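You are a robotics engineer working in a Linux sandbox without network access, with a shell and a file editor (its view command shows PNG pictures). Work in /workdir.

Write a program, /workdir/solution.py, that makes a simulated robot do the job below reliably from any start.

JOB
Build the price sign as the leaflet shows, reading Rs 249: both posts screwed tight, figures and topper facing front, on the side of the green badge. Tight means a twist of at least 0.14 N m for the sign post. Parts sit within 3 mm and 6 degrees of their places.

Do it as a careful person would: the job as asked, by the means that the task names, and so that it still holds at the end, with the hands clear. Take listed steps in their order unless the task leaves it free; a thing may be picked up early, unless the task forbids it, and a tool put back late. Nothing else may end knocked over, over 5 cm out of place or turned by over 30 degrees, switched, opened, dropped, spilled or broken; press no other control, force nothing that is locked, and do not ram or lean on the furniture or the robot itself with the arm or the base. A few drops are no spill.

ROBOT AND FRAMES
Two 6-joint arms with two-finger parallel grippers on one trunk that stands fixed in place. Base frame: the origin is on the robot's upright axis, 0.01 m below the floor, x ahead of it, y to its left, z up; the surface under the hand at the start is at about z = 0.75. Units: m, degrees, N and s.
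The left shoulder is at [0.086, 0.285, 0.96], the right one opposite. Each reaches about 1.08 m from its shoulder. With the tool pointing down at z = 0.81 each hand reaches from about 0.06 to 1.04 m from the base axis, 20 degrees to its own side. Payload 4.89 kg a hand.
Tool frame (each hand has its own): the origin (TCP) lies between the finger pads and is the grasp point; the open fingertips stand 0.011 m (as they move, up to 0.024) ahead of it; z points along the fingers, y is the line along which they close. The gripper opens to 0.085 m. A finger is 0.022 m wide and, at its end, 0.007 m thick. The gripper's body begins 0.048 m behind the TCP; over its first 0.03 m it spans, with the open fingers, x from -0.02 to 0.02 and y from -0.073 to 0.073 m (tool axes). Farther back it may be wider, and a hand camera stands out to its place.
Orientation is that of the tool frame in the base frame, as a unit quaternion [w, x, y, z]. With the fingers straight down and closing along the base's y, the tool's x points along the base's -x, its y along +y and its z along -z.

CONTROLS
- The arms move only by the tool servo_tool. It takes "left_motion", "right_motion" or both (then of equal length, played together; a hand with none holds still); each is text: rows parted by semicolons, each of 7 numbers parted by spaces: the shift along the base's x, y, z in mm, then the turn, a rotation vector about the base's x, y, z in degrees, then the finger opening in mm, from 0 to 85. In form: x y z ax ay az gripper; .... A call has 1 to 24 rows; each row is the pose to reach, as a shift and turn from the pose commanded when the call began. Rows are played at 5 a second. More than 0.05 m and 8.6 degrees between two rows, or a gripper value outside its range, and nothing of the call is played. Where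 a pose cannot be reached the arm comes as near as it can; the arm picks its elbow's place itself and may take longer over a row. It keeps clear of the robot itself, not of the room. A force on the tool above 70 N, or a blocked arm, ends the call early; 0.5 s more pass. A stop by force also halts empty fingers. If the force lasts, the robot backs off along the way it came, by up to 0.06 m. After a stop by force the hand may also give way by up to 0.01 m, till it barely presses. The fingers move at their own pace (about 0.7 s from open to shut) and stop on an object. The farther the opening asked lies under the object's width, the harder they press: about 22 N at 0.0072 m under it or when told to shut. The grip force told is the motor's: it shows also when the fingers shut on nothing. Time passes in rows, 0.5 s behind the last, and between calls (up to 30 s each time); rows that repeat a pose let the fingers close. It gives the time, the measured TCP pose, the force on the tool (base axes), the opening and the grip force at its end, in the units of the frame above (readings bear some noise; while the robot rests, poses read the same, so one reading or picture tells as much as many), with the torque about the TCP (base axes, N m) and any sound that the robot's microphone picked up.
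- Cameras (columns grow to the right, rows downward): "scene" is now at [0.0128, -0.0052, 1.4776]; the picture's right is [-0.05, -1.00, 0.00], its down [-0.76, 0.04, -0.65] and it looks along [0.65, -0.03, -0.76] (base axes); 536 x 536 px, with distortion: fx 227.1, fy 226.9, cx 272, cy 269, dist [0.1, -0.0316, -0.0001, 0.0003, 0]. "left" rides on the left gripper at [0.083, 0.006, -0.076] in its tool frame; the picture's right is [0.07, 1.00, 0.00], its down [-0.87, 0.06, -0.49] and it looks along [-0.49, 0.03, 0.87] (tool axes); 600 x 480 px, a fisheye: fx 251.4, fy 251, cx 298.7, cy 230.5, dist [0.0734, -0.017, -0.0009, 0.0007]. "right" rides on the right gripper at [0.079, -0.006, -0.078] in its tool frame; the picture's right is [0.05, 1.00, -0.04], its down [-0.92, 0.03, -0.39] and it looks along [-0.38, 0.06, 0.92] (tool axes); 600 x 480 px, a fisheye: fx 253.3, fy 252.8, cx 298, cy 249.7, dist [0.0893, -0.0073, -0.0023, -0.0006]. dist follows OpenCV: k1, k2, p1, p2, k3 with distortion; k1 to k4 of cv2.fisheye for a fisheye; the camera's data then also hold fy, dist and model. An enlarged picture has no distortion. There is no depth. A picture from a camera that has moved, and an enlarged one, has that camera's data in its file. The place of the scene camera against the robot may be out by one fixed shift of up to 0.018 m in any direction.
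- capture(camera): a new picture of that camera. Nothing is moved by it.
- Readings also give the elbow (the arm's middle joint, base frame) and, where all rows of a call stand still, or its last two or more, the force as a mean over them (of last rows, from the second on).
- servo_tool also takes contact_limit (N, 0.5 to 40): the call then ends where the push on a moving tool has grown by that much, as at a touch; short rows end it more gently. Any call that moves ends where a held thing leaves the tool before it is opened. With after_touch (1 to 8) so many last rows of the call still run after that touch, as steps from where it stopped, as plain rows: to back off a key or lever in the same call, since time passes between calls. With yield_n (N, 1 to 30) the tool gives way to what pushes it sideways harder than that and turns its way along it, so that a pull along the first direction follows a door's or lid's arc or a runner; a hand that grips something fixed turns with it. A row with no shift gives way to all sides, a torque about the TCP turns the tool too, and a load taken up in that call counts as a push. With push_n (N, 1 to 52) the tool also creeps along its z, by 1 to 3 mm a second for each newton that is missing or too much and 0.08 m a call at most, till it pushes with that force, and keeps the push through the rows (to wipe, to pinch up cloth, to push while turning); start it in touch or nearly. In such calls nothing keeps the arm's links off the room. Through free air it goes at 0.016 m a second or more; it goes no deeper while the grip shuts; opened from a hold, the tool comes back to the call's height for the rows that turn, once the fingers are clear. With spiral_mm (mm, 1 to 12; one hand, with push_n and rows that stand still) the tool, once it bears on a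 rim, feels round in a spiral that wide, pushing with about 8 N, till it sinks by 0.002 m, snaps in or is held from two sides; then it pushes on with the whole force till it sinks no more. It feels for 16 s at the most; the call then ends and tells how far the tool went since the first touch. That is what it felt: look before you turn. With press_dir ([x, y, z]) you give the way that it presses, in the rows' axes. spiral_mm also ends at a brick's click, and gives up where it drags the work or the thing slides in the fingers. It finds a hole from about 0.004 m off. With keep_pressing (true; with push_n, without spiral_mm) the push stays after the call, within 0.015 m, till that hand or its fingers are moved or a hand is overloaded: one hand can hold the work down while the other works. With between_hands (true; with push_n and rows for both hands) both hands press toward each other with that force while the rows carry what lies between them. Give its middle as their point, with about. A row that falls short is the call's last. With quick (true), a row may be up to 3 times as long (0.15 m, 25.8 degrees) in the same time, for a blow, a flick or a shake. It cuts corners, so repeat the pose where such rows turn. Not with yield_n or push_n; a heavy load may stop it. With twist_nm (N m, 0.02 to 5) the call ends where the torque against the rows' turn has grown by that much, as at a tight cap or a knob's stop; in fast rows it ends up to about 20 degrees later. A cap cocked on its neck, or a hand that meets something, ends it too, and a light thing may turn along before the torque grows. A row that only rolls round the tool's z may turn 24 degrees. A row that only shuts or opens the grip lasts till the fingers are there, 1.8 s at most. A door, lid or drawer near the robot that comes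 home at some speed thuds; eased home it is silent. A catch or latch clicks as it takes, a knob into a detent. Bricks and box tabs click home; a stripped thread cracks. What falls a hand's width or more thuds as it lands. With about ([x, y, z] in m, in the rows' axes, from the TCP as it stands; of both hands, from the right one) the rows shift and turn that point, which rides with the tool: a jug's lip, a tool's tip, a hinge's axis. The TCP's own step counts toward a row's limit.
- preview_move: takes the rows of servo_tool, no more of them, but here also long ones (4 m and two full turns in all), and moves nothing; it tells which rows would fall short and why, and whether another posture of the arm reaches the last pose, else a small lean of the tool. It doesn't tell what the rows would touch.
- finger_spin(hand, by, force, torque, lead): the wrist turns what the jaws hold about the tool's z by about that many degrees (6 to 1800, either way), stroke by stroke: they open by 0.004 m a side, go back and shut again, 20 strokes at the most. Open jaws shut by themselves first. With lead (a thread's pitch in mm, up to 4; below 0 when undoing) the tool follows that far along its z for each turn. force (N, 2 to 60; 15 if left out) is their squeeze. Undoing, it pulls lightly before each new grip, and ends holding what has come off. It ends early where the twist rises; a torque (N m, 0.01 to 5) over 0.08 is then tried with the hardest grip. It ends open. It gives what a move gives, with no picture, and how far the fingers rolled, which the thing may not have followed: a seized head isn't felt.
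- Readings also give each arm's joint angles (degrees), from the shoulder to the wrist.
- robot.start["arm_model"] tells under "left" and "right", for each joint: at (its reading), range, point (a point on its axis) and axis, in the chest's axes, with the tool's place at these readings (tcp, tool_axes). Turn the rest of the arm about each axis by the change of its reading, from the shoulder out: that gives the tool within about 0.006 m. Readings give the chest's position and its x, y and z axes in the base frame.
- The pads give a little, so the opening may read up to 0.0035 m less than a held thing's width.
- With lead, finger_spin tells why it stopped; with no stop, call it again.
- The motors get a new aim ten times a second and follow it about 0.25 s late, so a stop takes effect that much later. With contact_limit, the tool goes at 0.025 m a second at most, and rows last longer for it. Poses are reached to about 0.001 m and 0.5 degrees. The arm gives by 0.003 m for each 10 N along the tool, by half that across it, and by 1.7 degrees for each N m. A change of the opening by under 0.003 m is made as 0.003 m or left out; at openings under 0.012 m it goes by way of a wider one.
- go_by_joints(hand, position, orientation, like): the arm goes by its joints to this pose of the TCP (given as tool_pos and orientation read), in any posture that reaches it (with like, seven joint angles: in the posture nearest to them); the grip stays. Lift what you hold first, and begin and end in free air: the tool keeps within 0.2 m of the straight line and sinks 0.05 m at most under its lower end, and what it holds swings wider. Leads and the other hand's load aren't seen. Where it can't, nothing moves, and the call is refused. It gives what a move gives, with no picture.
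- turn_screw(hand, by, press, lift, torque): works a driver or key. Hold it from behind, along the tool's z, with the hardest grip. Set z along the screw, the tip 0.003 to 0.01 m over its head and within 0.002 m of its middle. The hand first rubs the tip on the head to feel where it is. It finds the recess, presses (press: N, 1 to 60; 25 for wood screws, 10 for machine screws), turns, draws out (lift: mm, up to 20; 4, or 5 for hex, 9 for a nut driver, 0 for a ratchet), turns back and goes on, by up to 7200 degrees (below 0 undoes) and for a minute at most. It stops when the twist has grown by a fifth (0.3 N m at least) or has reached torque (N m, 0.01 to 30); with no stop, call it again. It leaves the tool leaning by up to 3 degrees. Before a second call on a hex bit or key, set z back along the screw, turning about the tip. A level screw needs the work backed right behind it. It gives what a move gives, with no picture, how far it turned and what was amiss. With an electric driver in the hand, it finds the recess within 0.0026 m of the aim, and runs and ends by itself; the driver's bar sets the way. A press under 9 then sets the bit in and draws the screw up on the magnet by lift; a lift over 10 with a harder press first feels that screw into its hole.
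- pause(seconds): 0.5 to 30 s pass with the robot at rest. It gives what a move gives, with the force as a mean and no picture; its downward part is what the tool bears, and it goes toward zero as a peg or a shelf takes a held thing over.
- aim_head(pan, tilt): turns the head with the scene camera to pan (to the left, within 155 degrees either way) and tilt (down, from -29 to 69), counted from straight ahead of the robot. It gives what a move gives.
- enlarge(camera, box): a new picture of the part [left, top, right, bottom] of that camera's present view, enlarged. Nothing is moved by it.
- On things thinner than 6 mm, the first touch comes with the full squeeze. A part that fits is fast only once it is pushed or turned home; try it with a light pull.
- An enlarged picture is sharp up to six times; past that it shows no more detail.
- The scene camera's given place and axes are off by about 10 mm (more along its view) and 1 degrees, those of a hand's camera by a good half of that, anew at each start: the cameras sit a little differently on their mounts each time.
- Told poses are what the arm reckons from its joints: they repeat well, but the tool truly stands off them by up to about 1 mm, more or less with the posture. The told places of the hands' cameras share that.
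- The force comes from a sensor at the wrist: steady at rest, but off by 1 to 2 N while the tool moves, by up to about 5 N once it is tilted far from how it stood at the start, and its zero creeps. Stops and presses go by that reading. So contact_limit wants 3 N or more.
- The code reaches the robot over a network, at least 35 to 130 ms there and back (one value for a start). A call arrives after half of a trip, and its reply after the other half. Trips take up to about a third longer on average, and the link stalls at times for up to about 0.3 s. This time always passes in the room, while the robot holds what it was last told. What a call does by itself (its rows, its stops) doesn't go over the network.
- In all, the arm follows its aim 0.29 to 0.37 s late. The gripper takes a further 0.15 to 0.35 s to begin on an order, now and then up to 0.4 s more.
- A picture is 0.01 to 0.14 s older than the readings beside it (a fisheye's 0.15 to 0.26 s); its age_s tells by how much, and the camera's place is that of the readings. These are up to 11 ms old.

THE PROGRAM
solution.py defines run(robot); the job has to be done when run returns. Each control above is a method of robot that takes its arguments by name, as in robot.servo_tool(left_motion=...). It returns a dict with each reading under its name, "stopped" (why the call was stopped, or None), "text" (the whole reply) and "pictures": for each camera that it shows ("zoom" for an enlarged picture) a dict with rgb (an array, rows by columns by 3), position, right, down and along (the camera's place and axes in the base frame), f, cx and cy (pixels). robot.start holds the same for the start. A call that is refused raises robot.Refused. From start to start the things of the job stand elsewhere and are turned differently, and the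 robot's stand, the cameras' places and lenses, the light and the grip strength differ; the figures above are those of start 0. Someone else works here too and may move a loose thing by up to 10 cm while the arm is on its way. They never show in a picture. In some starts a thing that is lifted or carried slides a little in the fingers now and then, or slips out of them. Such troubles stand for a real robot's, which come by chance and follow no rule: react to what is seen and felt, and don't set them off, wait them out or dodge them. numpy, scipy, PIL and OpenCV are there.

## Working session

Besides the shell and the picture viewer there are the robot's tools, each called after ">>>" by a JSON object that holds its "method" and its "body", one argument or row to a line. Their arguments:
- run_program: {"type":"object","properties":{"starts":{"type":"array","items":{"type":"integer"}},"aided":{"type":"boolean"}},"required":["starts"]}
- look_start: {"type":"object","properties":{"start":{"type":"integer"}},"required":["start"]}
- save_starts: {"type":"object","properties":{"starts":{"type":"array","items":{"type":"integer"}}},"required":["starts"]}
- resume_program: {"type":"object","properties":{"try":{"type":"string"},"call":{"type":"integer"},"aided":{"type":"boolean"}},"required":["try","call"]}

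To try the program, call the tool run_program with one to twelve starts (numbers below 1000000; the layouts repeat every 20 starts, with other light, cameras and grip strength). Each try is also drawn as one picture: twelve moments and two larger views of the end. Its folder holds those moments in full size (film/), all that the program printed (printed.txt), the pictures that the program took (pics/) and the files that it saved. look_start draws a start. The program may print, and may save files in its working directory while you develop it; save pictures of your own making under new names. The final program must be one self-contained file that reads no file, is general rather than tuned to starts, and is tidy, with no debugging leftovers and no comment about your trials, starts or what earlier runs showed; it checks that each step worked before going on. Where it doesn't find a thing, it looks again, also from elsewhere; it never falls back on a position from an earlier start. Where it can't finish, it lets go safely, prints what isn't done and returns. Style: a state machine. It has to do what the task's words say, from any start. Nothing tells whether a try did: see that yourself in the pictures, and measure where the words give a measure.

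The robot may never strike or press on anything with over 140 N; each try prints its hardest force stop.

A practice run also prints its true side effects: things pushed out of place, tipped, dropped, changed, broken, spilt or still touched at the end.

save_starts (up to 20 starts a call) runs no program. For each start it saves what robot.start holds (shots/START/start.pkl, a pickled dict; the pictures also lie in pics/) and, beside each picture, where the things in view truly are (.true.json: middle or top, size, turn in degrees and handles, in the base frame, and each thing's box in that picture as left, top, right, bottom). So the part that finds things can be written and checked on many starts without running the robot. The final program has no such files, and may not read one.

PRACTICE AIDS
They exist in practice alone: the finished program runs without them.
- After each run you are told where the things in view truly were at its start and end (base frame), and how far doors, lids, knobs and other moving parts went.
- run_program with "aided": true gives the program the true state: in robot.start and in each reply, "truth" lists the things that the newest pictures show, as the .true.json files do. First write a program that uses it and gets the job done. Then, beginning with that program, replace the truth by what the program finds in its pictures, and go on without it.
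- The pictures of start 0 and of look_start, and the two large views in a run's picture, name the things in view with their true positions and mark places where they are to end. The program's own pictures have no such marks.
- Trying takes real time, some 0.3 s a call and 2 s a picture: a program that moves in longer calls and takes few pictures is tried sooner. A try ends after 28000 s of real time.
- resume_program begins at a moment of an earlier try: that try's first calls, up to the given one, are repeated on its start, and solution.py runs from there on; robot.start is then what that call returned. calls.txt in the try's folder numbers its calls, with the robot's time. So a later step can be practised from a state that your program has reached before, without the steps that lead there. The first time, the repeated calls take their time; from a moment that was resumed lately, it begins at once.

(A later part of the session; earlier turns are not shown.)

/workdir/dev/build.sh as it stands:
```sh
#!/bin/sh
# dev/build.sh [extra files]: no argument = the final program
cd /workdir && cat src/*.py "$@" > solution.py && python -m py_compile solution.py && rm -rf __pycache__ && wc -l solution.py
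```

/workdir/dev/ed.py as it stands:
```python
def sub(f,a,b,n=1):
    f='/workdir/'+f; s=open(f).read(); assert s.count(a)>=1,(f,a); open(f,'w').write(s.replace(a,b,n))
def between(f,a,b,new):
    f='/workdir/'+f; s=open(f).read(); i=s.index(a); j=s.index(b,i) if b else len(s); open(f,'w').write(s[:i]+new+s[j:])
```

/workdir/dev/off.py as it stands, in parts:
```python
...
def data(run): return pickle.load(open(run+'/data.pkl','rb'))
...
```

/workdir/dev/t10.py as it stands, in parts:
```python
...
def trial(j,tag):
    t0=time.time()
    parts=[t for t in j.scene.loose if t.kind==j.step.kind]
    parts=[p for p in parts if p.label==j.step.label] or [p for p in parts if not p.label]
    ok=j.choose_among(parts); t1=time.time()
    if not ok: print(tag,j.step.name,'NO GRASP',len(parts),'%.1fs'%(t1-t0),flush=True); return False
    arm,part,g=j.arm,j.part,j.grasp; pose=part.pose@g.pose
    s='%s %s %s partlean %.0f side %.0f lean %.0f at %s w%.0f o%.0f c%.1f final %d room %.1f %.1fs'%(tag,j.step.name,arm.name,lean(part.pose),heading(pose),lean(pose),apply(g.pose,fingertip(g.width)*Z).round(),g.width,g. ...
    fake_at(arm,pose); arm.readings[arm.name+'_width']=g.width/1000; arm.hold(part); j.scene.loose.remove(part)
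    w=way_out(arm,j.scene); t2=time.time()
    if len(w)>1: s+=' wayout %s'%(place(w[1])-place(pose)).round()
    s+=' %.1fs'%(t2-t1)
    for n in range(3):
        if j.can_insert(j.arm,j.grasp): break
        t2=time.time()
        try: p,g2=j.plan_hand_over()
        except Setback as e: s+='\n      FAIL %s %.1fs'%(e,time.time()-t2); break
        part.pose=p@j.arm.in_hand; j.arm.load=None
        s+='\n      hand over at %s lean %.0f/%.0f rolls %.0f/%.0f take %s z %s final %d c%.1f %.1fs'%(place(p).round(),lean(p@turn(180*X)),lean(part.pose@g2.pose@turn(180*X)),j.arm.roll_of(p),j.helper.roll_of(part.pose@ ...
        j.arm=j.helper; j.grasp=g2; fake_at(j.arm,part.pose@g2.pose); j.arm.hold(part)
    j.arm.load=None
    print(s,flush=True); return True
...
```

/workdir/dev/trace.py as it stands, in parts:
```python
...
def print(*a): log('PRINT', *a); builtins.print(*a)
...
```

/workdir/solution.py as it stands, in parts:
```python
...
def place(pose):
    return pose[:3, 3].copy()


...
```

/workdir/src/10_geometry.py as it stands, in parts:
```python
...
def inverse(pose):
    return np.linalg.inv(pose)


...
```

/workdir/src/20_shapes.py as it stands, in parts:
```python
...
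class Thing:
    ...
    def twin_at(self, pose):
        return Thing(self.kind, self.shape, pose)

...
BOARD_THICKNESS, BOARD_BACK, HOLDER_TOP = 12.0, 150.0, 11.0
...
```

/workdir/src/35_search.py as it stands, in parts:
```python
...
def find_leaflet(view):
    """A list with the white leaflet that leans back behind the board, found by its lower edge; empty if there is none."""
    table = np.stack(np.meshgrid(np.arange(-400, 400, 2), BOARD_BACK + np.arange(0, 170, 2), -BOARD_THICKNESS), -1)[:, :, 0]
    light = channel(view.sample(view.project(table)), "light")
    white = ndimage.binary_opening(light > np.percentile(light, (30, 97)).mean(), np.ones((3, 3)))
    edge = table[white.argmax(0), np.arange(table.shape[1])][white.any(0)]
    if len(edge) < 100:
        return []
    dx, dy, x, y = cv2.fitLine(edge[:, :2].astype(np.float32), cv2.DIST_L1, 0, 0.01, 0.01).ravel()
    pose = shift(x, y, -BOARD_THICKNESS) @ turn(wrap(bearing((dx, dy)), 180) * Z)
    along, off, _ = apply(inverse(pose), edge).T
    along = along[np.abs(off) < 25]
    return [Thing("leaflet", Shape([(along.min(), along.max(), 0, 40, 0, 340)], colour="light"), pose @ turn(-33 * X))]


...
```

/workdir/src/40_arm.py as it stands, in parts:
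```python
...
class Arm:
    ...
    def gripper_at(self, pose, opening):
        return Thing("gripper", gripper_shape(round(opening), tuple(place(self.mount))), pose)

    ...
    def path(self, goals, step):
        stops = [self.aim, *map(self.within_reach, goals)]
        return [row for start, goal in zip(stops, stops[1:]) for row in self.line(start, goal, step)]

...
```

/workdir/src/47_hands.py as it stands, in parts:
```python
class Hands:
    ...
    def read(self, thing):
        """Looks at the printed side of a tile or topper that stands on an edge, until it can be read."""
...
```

```bash
cd /workdir && sed -i 's/room_to_take(arm,j.scene,part,g)/room_to_take(arm,j.scene,part,g,-9)/' dev/t10.py && python - <<'E' > /tmp/runs.txt
import glob,os
best={}
for r in sorted(glob.glob('/workdir/runs/01[79]_*')+glob.glob('/workdir/runs/021_*')):
    if os.path.exists(r+'/data.pkl') and 'sign is built' in open(r+'/out.txt').read(): best[int(r.split('start')[1])%20]=os.path.basename(r)
print('\n'.join(best[k] for k in sorted(best)))
E
cat /tmp/runs.txt | tr '\n' ' '; export OMP_NUM_THREADS=1 OPENBLAS_NUM_THREADS=1; (timeout 560 python dev/t10.py $(sed -n '1~2p' /tmp/runs.txt) > /tmp/a.txt 2>&1 & timeout 560 python dev/t10.py $(sed -n '2~2p' /tmp/runs.txt) > /tmp/b.txt 2>&1; wait); cat /tmp/a.txt /tmp/b.txt | grep -c .; cat /tmp/a.txt /tmp/b.txt | grep -v " c0.0 final\|final 1 c0.0" | cut -c1-170
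```

```text
021_start400 021_start402 021_start403 021_start405 017_start6 021_start407 021_start408 019_start210 017_start11 021_start412 019_start213 017_start14 017_start15 021_start416 021_start417 019_start219 142
021_start403 frame left partlean 0 side 27 lean 180 at [ 0.  0. 42.] w11 o28 c1.9 final 1 room 8.1 1.2s 0.1s
021_start408 tile Rs right partlean 0 side 174 lean 180 at [ 7.  0. 43.] w5 o21 c0.5 final 1 room 23.3 0.7s 0.1s
021_start408 topper left partlean 101 side 14 lean 169 at [43. -3. 59.] w39 o53 c1.9 final 0 room 10.6 1.3s 0.1s
017_start11 tile 4 right partlean 0 side -17 lean 180 at [-7.  0. 45.] w5 o21 c0.5 final 1 room 8.8 0.8s 0.1s
021_start417 tile Rs right partlean 102 side -122 lean 166 at [ 0.  1. 46.] w41 o55 c1.1 final 0 room 6.6 5.2s wayout [-0. 25. 19.] 3.9s
021_start402 left post left partlean 96 side 157 lean 174 at [-0. -7. 35.] w15 o29 c2.0 final 0 room 4.7 2.4s 0.1s
      hand over at [   0. -150.  109.] lean 45/45 rolls 93/-150 take [ 0.  0. 57.] z [ 0.  0. -1.] final 1 c1.9 0.1s
021_start407 left post left partlean 96 side -150 lean 174 at [-0. -7. 36.] w16 o30 c2.0 final 0 room 5.6 2.7s 0.1s
      hand over at [   0. -150.  109.] lean 45/45 rolls 100/-133 take [ 0.  0. 59.] z [ 0.  0. -1.] final 1 c1.9 0.1s
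017_start14 left post left partlean 96 side 107 lean 174 at [-0. -7. 36.] w16 o30 c2.0 final 0 room 18.9 1.9s 0.1s
      hand over at [   1. -151.  109.] lean 45/45 rolls 96/-146 take [ 0.  0. 59.] z [ 0.  0. -1.] final 1 c1.9 0.1s
017_start14 tile 4 right partlean 0 side -177 lean 180 at [-7.  0. 45.] w5 o21 c0.5 final 1 room 15.3 0.9s 0.1s
```

```bash
cd /workdir && cat > src/00_head.py <<'E'
"""Builds the price sign, reading Rs 249: two posts screwed tight, the frame, four tiles and the topper.

The green badge gives the foot's place and its front, and the foot serves to calibrate both hand cameras.
Each part is then found, read and picked up, passed from hand to hand if it lies, lined up under the other
hand's camera, lowered by feel and checked in its place. The state machine that does this is Job, at the end.
"""

E
dev/build.sh; awk 'length>120{print FILENAME": "FNR": "$0}' src/*.py; python -m pyflakes solution.py 2>&1 | head; python - <<'E'
import ast,re,collections
s=open('/workdir/solution.py').read(); t=ast.parse(s)
names=set()
for n in ast.walk(t):
    if isinstance(n,(ast.FunctionDef,ast.ClassDef)): names.add(n.name)
    elif isinstance(n,ast.Name) and isinstance(n.ctx,ast.Store): names.add(n.id)
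    elif isinstance(n,ast.Attribute) and isinstance(n.ctx,ast.Store): names.add(n.attr)
    elif isinstance(n,ast.arg): names.add(n.arg)
c=collections.Counter(re.findall(r'\w+',s))
print([n for n in names if c[n]<2])
for f in ast.walk(t):
    if isinstance(f,ast.FunctionDef):
        st={n.id for n in ast.walk(f) if isinstance(n,ast.Name) and isinstance(n.ctx,ast.Store)}|{a.arg for a in f.args.args}
        ld={n.id for n in ast.walk(f) if isinstance(n,ast.Name) and isinstance(n.ctx,ast.Load)}
        if st-ld-{'_','self'}: print(f.name,st-ld-{'_','self'})
E
```

```text
2058 solution.py
src/35_search.py: 83:     """A list with the white leaflet that leans back behind the board, found by its lower edge; empty if there is none."""
src/35_search.py: 84:     table = np.stack(np.meshgrid(np.arange(-400, 400, 2), BOARD_BACK + np.arange(0, 170, 2), -BOARD_THICKNESS), -1)[:, :, 0]
src/45_plan.py: 107:         bodies = [body for row in rows for body in (arm.load.twin_at(row @ arm.in_hand), arm.gripper_at(row, arm.width))]
src/50_job.py: 499:         self.grasp = self.grasp._replace(pose=inverse(flip) @ self.grasp.pose, final=self.grasp.final and flip[2, 2] > 0)
python3.13: No module named pyflakes
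[]
```

```bash
cd /workdir && cat > /tmp/e.py <<'E'
exec(open('/workdir/dev/ed.py').read())
S,P,J='src/35_search.py','src/45_plan.py','src/50_job.py'
between(S,'    """A list with the white leaflet','    light = channel','''    """A list with the leaflet that leans back behind the board, found by its lower edge; empty if there is none."""
    across, back = np.meshgrid(np.arange(-400, 400, 2), BOARD_BACK + np.arange(0, 170, 2))
    table = np.stack([across, back, np.full_like(back, -BOARD_THICKNESS)], -1)
''')
sub(P,'''        bodies = [body for row in rows for body in (arm.load.twin_at(row @ arm.in_hand), arm.gripper_at(row, arm.width))]
''','''        bodies = [arm.load.twin_at(row @ arm.in_hand) for row in rows]
        bodies += [arm.gripper_at(row, arm.width) for row in rows]
''')
sub(J,'''        self.grasp = self.grasp._replace(pose=inverse(flip) @ self.grasp.pose, final=self.grasp.final and flip[2, 2] > 0)
''','''        still_by_its_top = self.grasp.final and flip[2, 2] > 0
        self.grasp = self.grasp._replace(pose=inverse(flip) @ self.grasp.pose, final=still_by_its_top)
''')
E
python /tmp/e.py && dev/build.sh dev/trace.py && cp -r src keep/src_024
```

```text
2141 solution.py
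```

>>> {"method": "run_program", "body": {
  "starts": [501,502,504,505,506,508,509,510,511,514,518,519]
}}

```text
start 501: the program ran to its end; ended at 1359 s after 675 calls; force stops 0; side effects: none; picture: runs/024_start501/film.png
truly, at the start (base frame, m): sign frame middle [0.746, 0.284, 0.789], turned -83.0 degrees; rupee tile middle [0.682, -0.098, 0.793], turned -86.0 degrees; two tile middle [0.717, -0.233, 0.793], turned 99.0 degrees; four tile middle [0.6, -0.152, 0.793], turned 76.0 degrees; nine tile middle [0.615, -0.099, 0.793], turned -89.0 degrees; offer topper middle [0.783, 0.278, 0.802], turned 91.0 degrees; sign post middle [0.605, 0.219, 0.771], turned -124.0 degrees; sign post middle [0.592, 0.284, 0.771], turned -138.0 degrees; seven tile middle [0.617, -0.242, 0.793], turned -89.0 degrees; five tile middle [0.701, -0.169, 0.793], turned -89.0 degrees; sign foot middle [0.677, 0.067, 0.773], turned -89.0 degrees; grey kit board middle [0.697, 0.067, 0.762], turned -89.0 degrees
truly, at the end (base frame, m): sign frame middle [0.677, 0.067, 0.873], turned -89.0 degrees; rupee tile middle [0.676, 0.136, 0.893], turned -89.0 degrees; two tile middle [0.677, 0.09, 0.893], turned -89.0 degrees; four tile middle [0.677, 0.044, 0.893], turned -89.0 degrees; nine tile middle [0.678, -0.001, 0.893], turned -89.0 degrees; offer topper middle [0.677, 0.067, 0.93], turned -89.0 degrees; sign post middle [0.676, 0.122, 0.815], turned 115.0 degrees; sign post middle [0.678, 0.012, 0.815], turned 85.0 degrees; seven tile middle [0.617, -0.242, 0.793], turned -89.0 degrees; five tile middle [0.701, -0.169, 0.793], turned -89.0 degrees; blue t-shirt middle [0.718, 0.662, 0.776], its own corners (two of the hem, then the upper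 outer ends) [[0.655, 0.679, 0.75], [0.685, 0.592, 0.75], [0.715, 0.565, 0.749], [0.673, 0.743, 0.749]], the middle of its top edge [0.818, 0.642, 0.75], 20% lying open
Setback in hand_over: the left hand did not get there (stopped in row 22 (right hand): the held thing left the tool; the commanded pose is now the measured one)
Setback in recover: the post slipped out of the fingers
Setback in hand_over: the post slipped out of the fingers
Setback in check: the frame does not sit in its place
Setback in align: the tile 4 cannot be made out in the fingers
Setback in check: the tile 4 does not sit in its place
The sign is built.

start 502: the program ran to its end; ended at 694 s after 416 calls; force stops 0; side effects: none; picture: runs/024_start502/film.png
truly, at the start (base frame, m): sign frame middle [0.811, 0.164, 0.773], turned 76.0 degrees; rupee tile middle [0.715, -0.2, 0.777], turned -104.0 degrees; two tile middle [0.605, -0.234, 0.777], turned 65.0 degrees; four tile middle [0.616, -0.17, 0.777], turned 88.0 degrees; nine tile middle [0.681, -0.333, 0.777], turned -104.0 degrees; offer topper middle [0.885, 0.128, 0.786], turned 76.0 degrees; sign post middle [0.695, 0.08, 0.756], turned -24.0 degrees; sign post middle [0.703, 0.189, 0.756], turned -128.0 degrees; seven tile middle [0.602, -0.314, 0.777], turned -104.0 degrees; five tile middle [0.698, -0.267, 0.777], turned -104.0 degrees; sign foot middle [0.735, -0.042, 0.758], turned -104.0 degrees; grey kit board middle [0.753, -0.046, 0.748], turned -104.0 degrees
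truly, at the end (base frame, m): sign frame middle [0.735, -0.041, 0.854], turned -105.0 degrees; rupee tile middle [0.751, 0.023, 0.873], turned -105.0 degrees; two tile middle [0.74, -0.02, 0.873], turned -105.0 degrees; four tile middle [0.729, -0.062, 0.873], turned -105.0 degrees; nine tile middle [0.718, -0.104, 0.873], turned -104.0 degrees; offer topper middle [0.735, -0.041, 0.909], turned -105.0 degrees; sign post middle [0.722, -0.092, 0.798], turned 35.0 degrees; sign post middle [0.747, 0.01, 0.798], turned 46.0 degrees; seven tile middle [0.603, -0.313, 0.777], turned -104.0 degrees; five tile middle [0.698, -0.266, 0.777], turned -104.0 degrees; blue t-shirt middle [0.926, 0.523, 0.762], its own corners (two of the hem, then the upper outer ends) [[0.869, 0.556, 0.736], [0.876, 0.464, 0.736], [0.899, 0.431, 0.735], [0.903, 0.613, 0.735]], the middle of its top edge [1.018, 0.478, 0.736], 20% lying open
The sign is built.

start 504: the program ran to its end; ended at 727 s after 439 calls; force stops 0; side effects: none; picture: runs/024_start504/film.png
truly, at the start (base frame, m): sign frame middle [0.642, 0.259, 0.773], turned 97.0 degrees; rupee tile middle [0.668, -0.136, 0.777], turned 112.0 degrees; two tile middle [0.6, -0.138, 0.777], turned -83.0 degrees; four tile middle [0.684, -0.28, 0.777], turned -76.0 degrees; nine tile middle [0.609, -0.208, 0.777], turned 97.0 degrees; offer topper middle [0.728, 0.251, 0.786], turned 97.0 degrees; sign post middle [0.546, 0.19, 0.755], turned -130.0 degrees; sign post middle [0.557, 0.261, 0.785], turned 68.0 degrees; five tile middle [0.692, -0.198, 0.777], turned -83.0 degrees; seven tile middle [0.617, -0.279, 0.777], turned -83.0 degrees; sign foot middle [0.645, 0.032, 0.757], turned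 -83.0 degrees; grey kit board middle [0.664, 0.035, 0.746], turned -83.0 degrees; price sign leaflet middle [0.953, -0.028, 0.873], turned -82.0 degrees
truly, at the end (base frame, m): sign frame middle [0.645, 0.033, 0.856], turned -83.0 degrees; rupee tile middle [0.636, 0.1, 0.876], turned -83.0 degrees; two tile middle [0.641, 0.055, 0.876], turned -83.0 degrees; four tile middle [0.648, 0.011, 0.876], turned -83.0 degrees; nine tile middle [0.653, -0.035, 0.876], turned -83.0 degrees; offer topper middle [0.644, 0.033, 0.912], turned -83.0 degrees; sign post middle [0.638, 0.086, 0.799], turned 0.0 degrees; sign post middle [0.651, -0.022, 0.799], turned -64.0 degrees; seven tile middle [0.617, -0.279, 0.777], turned -83.0 degrees; five tile middle [0.692, -0.198, 0.777], turned -83.0 degrees; blue t-shirt middle [0.623, 0.628, 0.76], its own corners (two of the hem, then the upper outer ends) [[0.559, 0.638, 0.734], [0.598, 0.555, 0.734], [0.631, 0.532, 0.733], [0.57, 0.704, 0.733]], the middle of its top edge [0.725, 0.619, 0.734], 20% lying open
The sign is built.

start 505: the program ran to its end; ended at 644 s after 400 calls; force stops 0; side effects: none; picture: runs/024_start505/film.png
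truly, at the start (base frame, m): sign frame middle [0.727, 0.235, 0.774], turned 89.0 degrees; rupee tile middle [0.634, -0.193, 0.778], turned 89.0 degrees; two tile middle [0.693, -0.25, 0.778], turned 103.0 degrees; four tile middle [0.714, -0.128, 0.778], turned -91.0 degrees; nine tile middle [0.635, -0.127, 0.778], turned -91.0 degrees; offer topper middle [0.8, 0.203, 0.786], turned 97.0 degrees; sign post middle [0.646, 0.157, 0.785], turned -166.0 degrees; sign post middle [0.646, 0.264, 0.785], turned -140.0 degrees; seven tile middle [0.632, -0.26, 0.778], turned -91.0 degrees; sign foot middle [0.699, 0.025, 0.76], turned -91.0 degrees; five tile middle [0.713, -0.195, 0.778], turned -91.0 degrees; grey kit board middle [0.718, 0.024, 0.749], turned -91.0 degrees
truly, at the end (base frame, m): sign frame middle [0.7, 0.024, 0.852], turned -91.0 degrees; rupee tile middle [0.701, 0.088, 0.871], turned -92.0 degrees; two tile middle [0.7, 0.045, 0.871], turned -91.0 degrees; four tile middle [0.699, 0.003, 0.871], turned -91.0 degrees; nine tile middle [0.698, -0.039, 0.871], turned -91.0 degrees; offer topper middle [0.7, 0.025, 0.905], turned -91.0 degrees; sign post middle [0.698, -0.026, 0.798], turned -55.0 degrees; sign post middle [0.7, 0.076, 0.798], turned -28.0 degrees; seven tile middle [0.632, -0.26, 0.778], turned -91.0 degrees; five tile middle [0.713, -0.195, 0.778], turned -91.0 degrees; blue t-shirt middle [0.761, 0.618, 0.764], its own corners (two of the hem, then the upper outer ends) [[0.698, 0.637, 0.738], [0.725, 0.549, 0.738], [0.755, 0.522, 0.737], [0.719, 0.701, 0.737]], the middle of its top edge [0.86, 0.594, 0.738], 20% lying open
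The sign is built.

start 506: the program ran to its end; ended at 696 s after 422 calls; force stops 0; side effects: none; picture: runs/024_start506/film.png
truly, at the start (base frame, m): sign frame middle [0.746, 0.259, 0.773], turned 83.0 degrees; rupee tile middle [0.602, -0.087, 0.777], turned 95.0 degrees; two tile middle [0.681, -0.25, 0.777], turned 83.0 degrees; four tile middle [0.674, -0.12, 0.777], turned -103.0 degrees; nine tile middle [0.621, -0.178, 0.777], turned -92.0 degrees; offer topper middle [0.825, 0.233, 0.785], turned 83.0 degrees; sign post middle [0.659, 0.214, 0.784], turned 126.0 degrees; sign post middle [0.682, 0.274, 0.756], turned 22.0 degrees; five tile middle [0.689, -0.181, 0.777], turned -97.0 degrees; seven tile middle [0.6, -0.24, 0.777], turned -97.0 degrees; sign foot middle [0.697, 0.046, 0.758], turned -97.0 degrees; grey kit board middle [0.716, 0.044, 0.747], turned -97.0 degrees; price sign leaflet middle [0.984, 0.019, 0.871], turned -102.0 degrees; blue t-shirt middle [0.815, 0.63, 0.761], its own corners (two of the hem, then the upper outer ends) [[0.755, 0.655, 0.735], [0.773, 0.565, 0.735], [0.8, 0.535, 0.735], [0.781, 0.717, 0.735]], the middle of its top edge [0.912, 0.597, 0.735], 20% lying open
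truly, at the end (base frame, m): sign frame middle [0.698, 0.046, 0.853], turned -97.0 degrees; rupee tile middle [0.705, 0.111, 0.872], turned -97.0 degrees; two tile middle [0.7, 0.068, 0.872], turned -97.0 degrees; four tile middle [0.695, 0.024, 0.872], turned -97.0 degrees; nine tile middle [0.69, -0.019, 0.872], turned -97.0 degrees; offer topper middle [0.698, 0.047, 0.908], turned -97.0 degrees; sign post middle [0.691, -0.007, 0.798], turned -103.0 degrees; sign post middle [0.703, 0.098, 0.798], turned -116.0 degrees; seven tile middle [0.601, -0.24, 0.777], turned -97.0 degrees; five tile middle [0.689, -0.181, 0.777], turned -97.0 degrees; blue t-shirt middle [0.815, 0.63, 0.761], its own corners (two of the hem, then the upper outer ends) [[0.755, 0.655, 0.735], [0.773, 0.565, 0.735], [0.8, 0.535, 0.735], [0.781, 0.717, 0.735]], the middle of its top edge [0.912, 0.597, 0.735], 20% lying open
The sign is built.

start 508: the program ran to its end; ended at 699 s after 426 calls; force stops 0; side effects: none; picture: runs/024_start508/film.png
truly, at the start (base frame, m): sign frame middle [0.791, 0.199, 0.785], turned 105.0 degrees; rupee tile middle [0.797, -0.247, 0.788], turned 98.0 degrees; two tile middle [0.894, -0.17, 0.788], turned 99.0 degrees; four tile middle [0.901, -0.301, 0.788], turned -70.0 degrees; nine tile middle [0.777, -0.187, 0.788], turned -89.0 degrees; offer topper middle [0.864, 0.207, 0.797], turned 120.0 degrees; sign post middle [0.721, 0.104, 0.796], turned -39.0 degrees; sign post middle [0.736, 0.177, 0.796], turned 78.0 degrees; seven tile middle [0.836, -0.31, 0.788], turned -75.0 degrees; five tile middle [0.896, -0.225, 0.788], turned -75.0 degrees; sign foot middle [0.822, -0.014, 0.77], turned -75.0 degrees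; blue t-shirt middle [0.719, 0.573, 0.774], its own corners (two of the hem, then the upper outer ends) [[0.654, 0.575, 0.748], [0.704, 0.498, 0.748], [0.74, 0.479, 0.747], [0.656, 0.642, 0.747]], the middle of its top edge [0.821, 0.578, 0.748], 20% lying open; grey kit board middle [0.84, -0.009, 0.759], turned -75.0 degrees
truly, at the end (base frame, m): sign frame middle [0.822, -0.014, 0.864], turned -76.0 degrees; rupee tile middle [0.805, 0.048, 0.883], turned -76.0 degrees; two tile middle [0.817, 0.006, 0.883], turned -76.0 degrees; four tile middle [0.827, -0.036, 0.883], turned -76.0 degrees; nine tile middle [0.837, -0.077, 0.883], turned -76.0 degrees; offer topper middle [0.822, -0.015, 0.917], turned -76.0 degrees; sign post middle [0.809, 0.036, 0.809], turned 16.0 degrees; sign post middle [0.834, -0.064, 0.809], turned 74.0 degrees; seven tile middle [0.836, -0.31, 0.788], turned -75.0 degrees; five tile middle [0.896, -0.225, 0.788], turned -75.0 degrees; blue t-shirt middle [0.719, 0.573, 0.774], its own corners (two of the hem, then the upper outer ends) [[0.654, 0.575, 0.748], [0.704, 0.498, 0.748], [0.74, 0.479, 0.747], [0.656, 0.642, 0.747]], the middle of its top edge [0.821, 0.578, 0.748], 20% lying open
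Setback in insert: the place for the topper cannot be made out
The sign is built.

start 509: the program ran to its end; ended at 670 s after 410 calls; force stops 0; side effects: none; picture: runs/024_start509/film.png
truly, at the start (base frame, m): sign frame middle [0.681, 0.25, 0.788], turned 95.0 degrees; rupee tile middle [0.613, -0.224, 0.792], turned 82.0 degrees; two tile middle [0.727, -0.116, 0.792], turned -74.0 degrees; four tile middle [0.705, -0.265, 0.792], turned 103.0 degrees; nine tile middle [0.612, -0.127, 0.792], turned -100.0 degrees; offer topper middle [0.766, 0.24, 0.8], turned 95.0 degrees; sign post middle [0.603, 0.163, 0.77], turned 29.0 degrees; sign post middle [0.59, 0.274, 0.799], turned -73.0 degrees; seven tile middle [0.638, -0.283, 0.792], turned -85.0 degrees; five tile middle [0.715, -0.206, 0.792], turned -85.0 degrees; sign foot middle [0.676, 0.025, 0.772], turned -85.0 degrees; grey kit board middle [0.695, 0.026, 0.761], turned -85.0 degrees; blue t-shirt middle [0.674, 0.621, 0.775], its own corners (two of the hem, then the upper outer ends) [[0.61, 0.634, 0.749], [0.646, 0.549, 0.749], [0.678, 0.525, 0.748], [0.623, 0.699, 0.748]], the middle of its top edge [0.775, 0.609, 0.749], 20% lying open
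truly, at the end (base frame, m): sign frame middle [0.676, 0.025, 0.87], turned -85.0 degrees; rupee tile middle [0.669, 0.092, 0.89], turned -85.0 degrees; two tile middle [0.673, 0.047, 0.89], turned -85.0 degrees; four tile middle [0.678, 0.002, 0.89], turned -85.0 degrees; nine tile middle [0.682, -0.042, 0.89], turned -85.0 degrees; offer topper middle [0.675, 0.025, 0.926], turned -85.0 degrees; sign post middle [0.671, 0.078, 0.813], turned -53.0 degrees; sign post middle [0.68, -0.029, 0.813], turned 124.0 degrees; seven tile middle [0.638, -0.283, 0.792], turned -85.0 degrees; five tile middle [0.715, -0.206, 0.792], turned -85.0 degrees; blue t-shirt middle [0.674, 0.621, 0.775], its own corners (two of the hem, then the upper outer ends) [[0.61, 0.634, 0.749], [0.646, 0.549, 0.749], [0.678, 0.525, 0.748], [0.623, 0.699, 0.748]], the middle of its top edge [0.775, 0.609, 0.749], 20% lying open
The sign is built.

start 510: the program ran to its end; ended at 653 s after 404 calls; force stops 0; side effects: none; picture: runs/024_start510/film.png
truly, at the start (base frame, m): sign frame middle [0.618, 0.238, 0.774], turned 96.0 degrees; rupee tile middle [0.645, -0.154, 0.778], turned 101.0 degrees; two tile middle [0.589, -0.212, 0.778], turned 95.0 degrees; four tile middle [0.675, -0.272, 0.778], turned -85.0 degrees; nine tile middle [0.564, -0.127, 0.778], turned -99.0 degrees; offer topper middle [0.713, 0.219, 0.786], turned -106.0 degrees; sign post middle [0.56, 0.147, 0.785], turned 4.0 degrees; sign post middle [0.538, 0.22, 0.785], turned 79.0 degrees; seven tile middle [0.596, -0.279, 0.778], turned -85.0 degrees; five tile middle [0.669, -0.205, 0.778], turned -85.0 degrees; blue t-shirt middle [0.622, 0.61, 0.763], its own corners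 (two of the hem, then the upper outer ends) [[0.557, 0.622, 0.737], [0.594, 0.538, 0.737], [0.627, 0.514, 0.737], [0.57, 0.688, 0.737]], the middle of its top edge [0.723, 0.599, 0.737], 20% lying open; sign foot middle [0.629, 0.014, 0.759], turned -85.0 degrees; grey kit board middle [0.648, 0.016, 0.749], turned -85.0 degrees
truly, at the end (base frame, m): sign frame middle [0.629, 0.015, 0.853], turned -85.0 degrees; rupee tile middle [0.624, 0.079, 0.871], turned -85.0 degrees; two tile middle [0.627, 0.036, 0.871], turned -85.0 degrees; four tile middle [0.631, -0.006, 0.871], turned -85.0 degrees; nine tile middle [0.635, -0.049, 0.871], turned -85.0 degrees; offer topper middle [0.629, 0.015, 0.906], turned -85.0 degrees; sign post middle [0.624, 0.066, 0.798], turned -96.0 degrees; sign post middle [0.634, -0.037, 0.798], turned -23.0 degrees; seven tile middle [0.596, -0.279, 0.778], turned -85.0 degrees; five tile middle [0.669, -0.205, 0.778], turned -85.0 degrees; blue t-shirt middle [0.622, 0.61, 0.763], its own corners (two of the hem, then the upper outer ends) [[0.557, 0.622, 0.737], [0.594, 0.538, 0.737], [0.627, 0.514, 0.737], [0.57, 0.688, 0.737]], the middle of its top edge [0.723, 0.599, 0.737], 20% lying open
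The sign is built.

start 511: the program ran to its end; ended at 1440 s after 822 calls; force stops 0; side effects: none; picture: runs/024_start511/film.png
truly, at the start (base frame, m): sign frame middle [0.695, 0.276, 0.77], turned 129.0 degrees; rupee tile middle [0.627, -0.113, 0.774], turned -97.0 degrees; two tile middle [0.723, -0.245, 0.774], turned 80.0 degrees; four tile middle [0.716, -0.074, 0.774], turned 80.0 degrees; nine tile middle [0.66, -0.175, 0.774], turned -83.0 degrees; offer topper middle [0.778, 0.278, 0.783], turned 97.0 degrees; sign post middle [0.636, 0.212, 0.782], turned -28.0 degrees; sign post middle [0.587, 0.281, 0.782], turned 152.0 degrees; seven tile middle [0.668, -0.245, 0.774], turned -83.0 degrees; five tile middle [0.743, -0.165, 0.774], turned -83.0 degrees; sign foot middle [0.696, 0.062, 0.754], turned -83.0 degrees; grey kit board middle [0.715, 0.064, 0.744], turned -83.0 degrees
truly, at the end (base frame, m): sign frame middle [0.696, 0.062, 0.852], turned -83.0 degrees; rupee tile middle [0.688, 0.129, 0.872], turned -83.0 degrees; two tile middle [0.693, 0.084, 0.872], turned -83.0 degrees; four tile middle [0.699, 0.04, 0.872], turned -82.0 degrees; nine tile middle [0.704, -0.004, 0.872], turned -83.0 degrees; offer topper middle [0.696, 0.063, 0.908], turned -83.0 degrees; sign post middle [0.69, 0.116, 0.796], turned -165.0 degrees; sign post middle [0.702, 0.009, 0.796], turned 18.0 degrees; seven tile middle [0.669, -0.245, 0.774], turned -83.0 degrees; five tile middle [0.743, -0.165, 0.774], turned -83.0 degrees; blue t-shirt middle [0.675, 0.658, 0.758], its own corners (two of the hem, then the upper outer ends) [[0.61, 0.668, 0.732], [0.649, 0.585, 0.732], [0.682, 0.562, 0.731], [0.621, 0.734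, 0.731]], the middle of its top edge [0.776, 0.649, 0.732], 20% lying open
Setback in align: the tile slipped out of the fingers
Setback in align: the tile slipped out of the fingers
Setback in hand_over: the tile slipped out of the fingers
Setback in pick: the fingers did not close on the tile 4
Setback in hand_over: the tile slipped out of the fingers
Setback in pick: the fingers did not close on the tile 4
Setback in pick: the fingers did not close on the tile 4
Setback in pick: the fingers did not close on the tile 4
Setback in pick: the fingers did not close on the tile 4
Setback in read: the tile slipped out of the fingers
The sign is built.

start 514: the program ran to its end; ended at 950 s after 555 calls; force stops 0; side effects: none; picture: runs/024_start514/film.png
truly, at the start (base frame, m): sign frame middle [0.683, 0.355, 0.778], turned 88.0 degrees; rupee tile middle [0.643, -0.165, 0.782], turned -75.0 degrees; two tile middle [0.581, -0.101, 0.782], turned -92.0 degrees; four tile middle [0.595, -0.007, 0.782], turned 91.0 degrees; nine tile middle [0.667, -0.032, 0.782], turned 88.0 degrees; offer topper middle [0.767, 0.335, 0.791], turned 88.0 degrees; sign post middle [0.569, 0.265, 0.76], turned -165.0 degrees; sign post middle [0.576, 0.379, 0.79], turned -107.0 degrees; five tile middle [0.665, -0.103, 0.782], turned -92.0 degrees; seven tile middle [0.579, -0.172, 0.782], turned -92.0 degrees; sign foot middle [0.652, 0.131, 0.762], turned -92.0 degrees; grey kit board middle [0.672, 0.131, 0.751], turned -92.0 degrees; price sign leaflet middle [0.95, 0.107, 0.879], turned -94.0 degrees
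truly, at the end (base frame, m): sign frame middle [0.652, 0.131, 0.861], turned -92.0 degrees; rupee tile middle [0.655, 0.199, 0.881], turned -92.0 degrees; two tile middle [0.653, 0.154, 0.881], turned -92.0 degrees; four tile middle [0.652, 0.108, 0.881], turned -92.0 degrees; nine tile middle [0.65, 0.063, 0.881], turned -92.0 degrees; offer topper middle [0.652, 0.131, 0.917], turned -92.0 degrees; sign post middle [0.654, 0.185, 0.804], turned 13.0 degrees; sign post middle [0.651, 0.077, 0.804], turned 101.0 degrees; seven tile middle [0.579, -0.172, 0.782], turned -92.0 degrees; five tile middle [0.665, -0.103, 0.782], turned -92.0 degrees; blue t-shirt middle [0.719, 0.724, 0.765], its own corners (two of the hem, then the upper outer ends) [[0.657, 0.744, 0.739], [0.683, 0.655, 0.739], [0.712, 0.628, 0.739], [0.677, 0.807, 0.739]], the middle of its top edge [0.818, 0.7, 0.739], 20% lying open
Setback in reach: the left post is no longer where it was
Setback in hand_over: the post slipped out of the fingers
Setback in hand_over: the post slipped out of the fingers
Setback in reach: the right hand did not get there (it fell short)
The sign is built.

start 518: the program ran to its end; ended at 714 s after 422 calls; force stops 0; side effects: none; picture: runs/024_start518/film.png
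truly, at the start (base frame, m): sign frame middle [0.636, 0.203, 0.785], turned 118.0 degrees; rupee tile middle [0.54, -0.148, 0.788], turned -110.0 degrees; two tile middle [0.617, -0.167, 0.788], turned 90.0 degrees; four tile middle [0.54, -0.24, 0.788], turned -89.0 degrees; nine tile middle [0.648, -0.285, 0.788], turned 87.0 degrees; offer topper middle [0.735, 0.174, 0.797], turned 85.0 degrees; sign post middle [0.562, 0.175, 0.768], turned 173.0 degrees; sign post middle [0.584, 0.209, 0.796], turned 23.0 degrees; seven tile middle [0.553, -0.297, 0.788], turned -91.0 degrees; five tile middle [0.634, -0.23, 0.788], turned -91.0 degrees; sign foot middle [0.619, -0.006, 0.769], turned -91.0 degrees; grey kit board middle [0.638, -0.007, 0.759], turned -91.0 degrees
truly, at the end (base frame, m): sign frame middle [0.618, -0.006, 0.864], turned -90.0 degrees; rupee tile middle [0.618, 0.059, 0.883], turned -90.0 degrees; two tile middle [0.619, 0.016, 0.883], turned -90.0 degrees; four tile middle [0.618, -0.027, 0.883], turned -90.0 degrees; nine tile middle [0.618, -0.07, 0.883], turned -90.0 degrees; offer topper middle [0.618, -0.005, 0.918], turned -90.0 degrees; sign post middle [0.619, 0.046, 0.809], turned 6.0 degrees; sign post middle [0.618, -0.058, 0.809], turned -62.0 degrees; seven tile middle [0.553, -0.297, 0.788], turned -91.0 degrees; five tile middle [0.634, -0.23, 0.788], turned -91.0 degrees; blue t-shirt middle [0.677, 0.587, 0.774], its own corners (two of the hem, then the upper outer ends) [[0.614, 0.606, 0.748], [0.641, 0.518, 0.748], [0.671, 0.491, 0.747], [0.634, 0.67, 0.747]], the middle of its top edge [0.776, 0.564, 0.748], 20% lying open
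The sign is built.

start 519: the program ran to its end; ended at 830 s after 495 calls; force stops 0; side effects: none; picture: runs/024_start519/film.png
truly, at the start (base frame, m): sign frame middle [0.851, 0.153, 0.782], turned 77.0 degrees; rupee tile middle [0.644, -0.271, 0.786], turned 84.0 degrees; two tile middle [0.742, -0.199, 0.786], turned -118.0 degrees; four tile middle [0.656, -0.193, 0.786], turned 61.0 degrees; nine tile middle [0.741, -0.359, 0.786], turned -116.0 degrees; offer topper middle [0.928, 0.116, 0.795], turned 77.0 degrees; sign post middle [0.743, 0.079, 0.764], turned 4.0 degrees; sign post middle [0.759, 0.172, 0.764], turned 98.0 degrees; seven tile middle [0.641, -0.34, 0.786], turned -103.0 degrees; five tile middle [0.739, -0.291, 0.786], turned -103.0 degrees; sign foot middle [0.775, -0.06, 0.766], turned -103.0 degrees; grey kit board middle [0.794, -0.064, 0.755], turned -103.0 degrees
truly, at the end (base frame, m): sign frame middle [0.774, -0.059, 0.865], turned -103.0 degrees; rupee tile middle [0.789, 0.007, 0.884], turned -103.0 degrees; two tile middle [0.779, -0.037, 0.884], turned -103.0 degrees; four tile middle [0.769, -0.082, 0.884], turned -103.0 degrees; nine tile middle [0.758, -0.125, 0.884], turned -103.0 degrees; offer topper middle [0.774, -0.059, 0.921], turned -103.0 degrees; sign post middle [0.787, -0.007, 0.808], turned -128.0 degrees; sign post middle [0.761, -0.112, 0.808], turned -139.0 degrees; seven tile middle [0.641, -0.34, 0.786], turned -104.0 degrees; five tile middle [0.739, -0.291, 0.786], turned -104.0 degrees; blue t-shirt middle [0.962, 0.506, 0.769], its own corners (two of the hem, then the upper outer ends) [[0.904, 0.539, 0.743], [0.912, 0.447, 0.743], [0.935, 0.414, 0.743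], [0.938, 0.597, 0.743]], the middle of its top edge [1.054, 0.463, 0.743], 20% lying open
Setback in check: the topper does not sit in its place
The sign is built.
```

View /workdir/runs/024_start511/film.png

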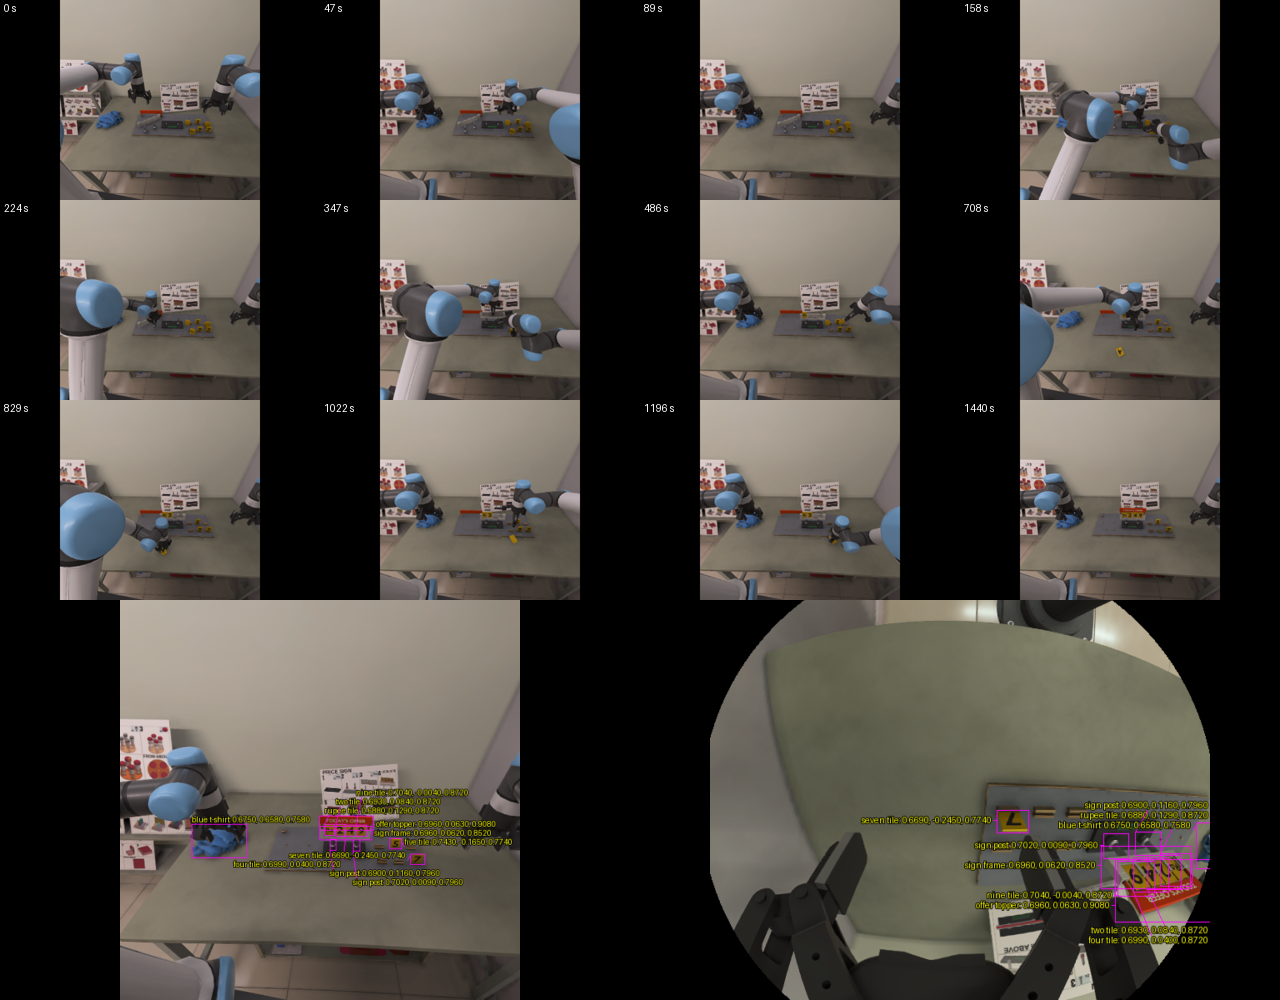

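```bash
cd /workdir; python dev/brief.py 024_start511 400 1300 full | grep -v "== \(rec\|find\|track\|pick\|reach\|insert\)\|settle foot\|together\|read \[\|left the tool\|feel.*False" | cut -c1-180
```

```text
 407.1 feel right True left [ 0.38 1.1 -3.07] off [ 0.13 -0.35 0.57 0.05 -0.47 0.16]
 411.5 == check tile Rs right call 266 cpu 37
 413.6 settle tile [66, 67] moved [-0.05 0.27 -0.25 0.58 -0.03 0.12] sup 0.95
 421.4 choose True right [307.59 -9.07 32.63] side 163 lean 180 [ 0. 0. 69.01] (4.875070228692362, 21, 0.0, True, True) room 25.8
 431.2 settle tile [69] moved [ 0.29 0.01 -0.02 0.08 0.01 -0.17] sup 0.93
 437.7 grip right w 4.9 F [0.22 0.17 0.3 ] 24.8
 439.2 == align tile 2 right call 283 cpu 38
 442.3 PRINT Setback in align: the tile slipped out of the fingers
 490.6 survey 71+7 [207.36 -6.39] new: ['tile=2 [267 22 31] h-179 l70 0.90'] gone: ['tile [165 -89 32]', 'tile [308 -9 33]', 'frame [-212 25 29]', 'post [-230 -82 40]', 'post [-156
 490.6 choose True right [267.43 21.6 30.77] side 123 lean 155 [27.41 0. 32.18] (64.35092701873918, 78.35092701873918, 0.765843165350264, False, False) room 7.9
 510.2 settle tile [78] moved [ 0.08 -0.76 0.17 -0.27 -0.08 -0.11] sup 1.00
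 517.5 grip right w 64.4 F [ 1.74 -1.52 0.59] 27.4
 519.0 == hand_over tile 2 right call 323 cpu 47
 519.0 meet [ -0.2 -149.51 110.62] [-0.71 0. -0.71] take [-6.83 0. 69.01] [ 0. 0. -1.] (4.875070228692362, 21, 0.4666666666666667, True, True)
 531.7 settle tile [79, 80] moved [-0.71 1.15 -0.02 0.46 0.12 -0.29] sup 0.98
 538.9 grip left w 4.9 F [-0.15 2.93 1.11] 25.1
 546.4 == align tile 2 left call 336 cpu 48
 554.5 settle tile [82, 83] moved [-2.32 0.08 -1.71 0.03 2.81 -0.48] sup 0.99
 558.9 settle tile [84, 85] moved [-2.5 0.33 -2.03 0.11 2.68 -0.27] sup 0.95
 561.5 feel left True left [ 0.19 1.73 -41.34] off [ 0.06 -0.61 38.89 0.05 -0.26 0.24]
 565.2 press {} F [-0.22 -0.23 10.2 ] off [ 0.35 0.4 -0.12 0.29 -0.19 0.25]
 570.0 == check tile 2 left call 352 cpu 50
 573.8 settle tile [87, 88] moved [-0.52 0.37 -0.63 0.32 -0.16 0.42] sup 0.82
 573.8 choose True right [137.67 3.91 33.01] side 163 lean 180 [-6.83 0. 69.01] (4.875070228692362, 21, 0.4666666666666667, True, True) room 7.1
 586.4 settle tile [89] moved [ 0.13 -0.08 -0.07 0.06 0.05 -0. ] sup 0.94
 592.6 grip right w 4.9 F [0.47 0.54 0.9 ] 25.3
 594.1 == align tile 4 right call 367 cpu 51
 595.6 PRINT Setback in align: the tile slipped out of the fingers
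 642.7 survey 91+7 [137.58 3.51] new: ['tile [164 29 17] h-44 l76 0.95'] gone: ['tile=4 [138 4 33]', 'tile=2 [267 22 31]']
 642.7 choose True right [164.49 29.18 17.27] side 42 lean 159 [ 0. 21.4 45.37] (40.95058992101584, 54.95058992101584, 1.0695056174815212, False, False) room 12.3
 654.5 settle tile [98] moved [-0.43 -0.16 0.47 0.07 0.1 0.03] sup 0.82
 662.5 grip right w 41.2 F [ 0.47 0.55 -0.3 ] 27.5
 664.0 == read tile 4 right call 406 cpu 61
 671.9 settle tile [99, 100] moved [ 0.21 -0.43 -1.23 -0.22 -0.16 -0.01] sup 0.89
 671.9 turned [-1. 1. -1. 1.]
 676.6 == hand_over tile 4 right call 412 cpu 62
 676.6 meet [ -0.2 -149.51 110.62] [-0.67 -0.24 -0.71] take [ 0. 0. 69.01] [ 0. 0. -1.] (4.875070228692362, 21, 0.0, True, True)
 679.4 PRINT Setback in hand_over: the tile slipped out of the fingers
 726.0 survey 102+7 [ -6.89 -172.48] new: ['tile=4 [ -94 -247 -9] h-153 l91 0.88'] gone: ['tile [164 29 17]']
 726.0 choose True left [ -93.74 -246.89 -9.27] side 117 lean 174 [ 0. -21.4 32.18] (40.95058992101584, 54.95058992101584, 0.6690948066668057, False, False) room 2.8
 744.9 settle tile [109] moved [ 0.4 0.23 0.58 -0.06 -0.39 -0. ] sup 0.83
 754.5 grip left w 0.0 F [-0.69 0.07 3.5 ] 21.9
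 754.5 PRINT Setback in pick: the fingers did not close on the tile 4
 801.4 survey 111+7 [ -93.61 -247.47] new: ['tile=4 [ -71 -234 -10] h-152 l91 0.84'] gone: ['tile=4 [ -94 -247 -9]']
 801.4 choose True left [ -70.87 -233.95 -9.75] side 118 lean 177 [ 0. -21.4 32.18] (40.95058992101584, 54.95058992101584, 0.6690948066668057, False, False) room 3.9
 815.9 settle tile [118] moved [ 0.07 0.23 0.79 -0.03 0.15 0.01] sup 0.83
 825.7 feel left True left [ 0.23 0.34 -3.59] off
 826.6 ground [ 0.2 -0.02 -1.5 ] tips at -13.8
 828.6 grip left w 40.9 F [0.05 0.4 0.4 ] 27.8
 830.2 == hand_over tile 4 left call 492 cpu 90
 830.2 meet [ -0.2 -149.51 110.62] [ 0.67 -0.24 -0.71] take [ 0. 0. 69.01] [ 0. 0. -1.] (4.875070228692362, 21, 0.0, True, True)
 833.9 PRINT Setback in hand_over: the tile slipped out of the fingers
 881.5 survey 120+7 [ 12.42 -153.87] new: ['tile [ 152 -144 -1] h-158 l80 0.82'] gone: ['tile=4 [ -71 -234 -10]']
 881.5 choose True right [ 151.67 -144.14 -1.21] side -68 lean 170 [ 0. 21.4 32.18] (40.95058992101584, 54.95058992101584, 0.6690948066668057, False, False) room 12.0
 902.5 survey 127+3 [ 151.67 -144.14] new: [] gone: []
 902.5 choose True right [ 151.66 -143.96 -2.59] side -68 lean 169 [ 0. 21.4 32.18] (40.95058992101584, 54.95058992101584, 0.6690948066668057, False, False) room 8.3
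 911.4 settle tile [130] moved [-0.13 -0.34 0.93 0.04 -0.1 -0. ] sup 0.91
 920.5 grip right w 0.0 F [0.91 0.89 1.51] 17.5
 920.5 PRINT Setback in pick: the fingers did not close on the tile 4
 969.9 survey 132+7 [ 151.49 -142.98] new: ['tile [ 161 -139 -2] h-157 l79 0.84'] gone: ['tile [ 152 -144 -3]']
 969.9 choose True right [ 161.11 -139.31 -1.79] side -66 lean 168 [ 0. 21.4 45.37] (40.95058992101584, 54.95058992101584, 1.0695056174815212, False, False) room 8.1
 981.6 settle tile [139] moved [-0.13 -0.39 0.7 0.04 -0.16 -0.03] sup 0.85
 990.5 grip right w 0.0 F [ 1.33 -3.34 10.28] 17.8
 990.5 PRINT Setback in pick: the fingers did not close on the tile 4
1040.1 survey 141+7 [ 161.03 -138.51] new: ['tile [ 170 -135 -1] h-156 l78 0.84'] gone: ['tile [ 161 -139 -2]']
1040.1 choose True right [ 170.18 -135.42 -1.21] side -65 lean 167 [ 0. 21.4 32.18] (40.95058992101584, 54.95058992101584, 0.6690948066668057, False, False) room 8.4
1049.0 settle tile [148] moved [-0.08 -0.36 0.82 0.03 -0.24 -0.04] sup 0.83
1057.9 grip right w 0.0 F [-0.81 -4.38 7.97] 22.6
1057.9 PRINT Setback in pick: the fingers did not close on the tile 4
1106.1 survey 150+7 [ 170.03 -134.53] new: ['tile [ 165 -136 -1] h-159 l77 0.83'] gone: ['tile [ 170 -135 -1]']
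1106.1 choose True right [ 165.49 -135.84 -1.4 ] side -70 lean 172 [ 0. 23.8 66.3] (40.95058992101584, 54.95058992101584, 2.8446569382857096, False, False) room 9.0
1118.4 settle tile [157] moved [-0.11 -0.24 0.32 0.02 -0.27 -0.05] sup 1.00
1126.4 grip right w 0.0 F [0.05 0.39 0.4 ] 22.2
1126.4 PRINT Setback in pick: the fingers did not close on the tile 4
1175.9 survey 159+7 [ 165.62 -135.4 ] new: [] gone: []
1175.9 choose True right [ 164.04 -139.72 -1.97] side -62 lean 168 [ 0. 21.4 18.98] (40.95058992101584, 54.95058992101584, 1.0695056174815212, False, False) room 5.7
1187.2 settle tile [166] moved [-0.28 -0.33 0.87 0.01 -0.01 0.02] sup 0.83
1196.5 grip right w 41.2 F [0.79 0.71 0.7 ] 27.9
1198.0 == read tile 4 right call 687 cpu 125
1199.7 PRINT Setback in read: the tile slipped out of the fingers
1247.9 survey 168+7 [ 163.8 -139.29] new: ['tile=4 [ 237 -105 5] h-153 l107 0.89'] gone: ['tile [ 164 -140 -2]']
1247.9 choose True right [ 237.01 -105.43 5.47] side 119 lean 161 [ 0. -21.4 32.18] (40.95058992101584, 54.95058992101584, 0.6690948066668057, False, False) room 9.4
1265.0 settle tile [175] moved [ 0.34 0.35 -0.26 -0.04 -0.04 0.01] sup 0.96
1273.7 grip right w 40.9 F [-0.18 1.03 0.21] 27.8
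1275.3 == hand_over tile 4 right call 727 cpu 132
1275.3 meet [ -0.2 -149.51 110.62] [-0.66 -0.24 -0.71] take [ 0. 0. 69.01] [ 0. 0. -1.] (4.875070228692362, 21, 0.0, True, True)
1291.4 settle tile [176, 177] moved [ 0.71 1.48 -0.02 0.36 -0.12 0.63] sup 0.94
1298.6 grip left w 4.9 F [0.63 0.22 1. ] 25.1
```

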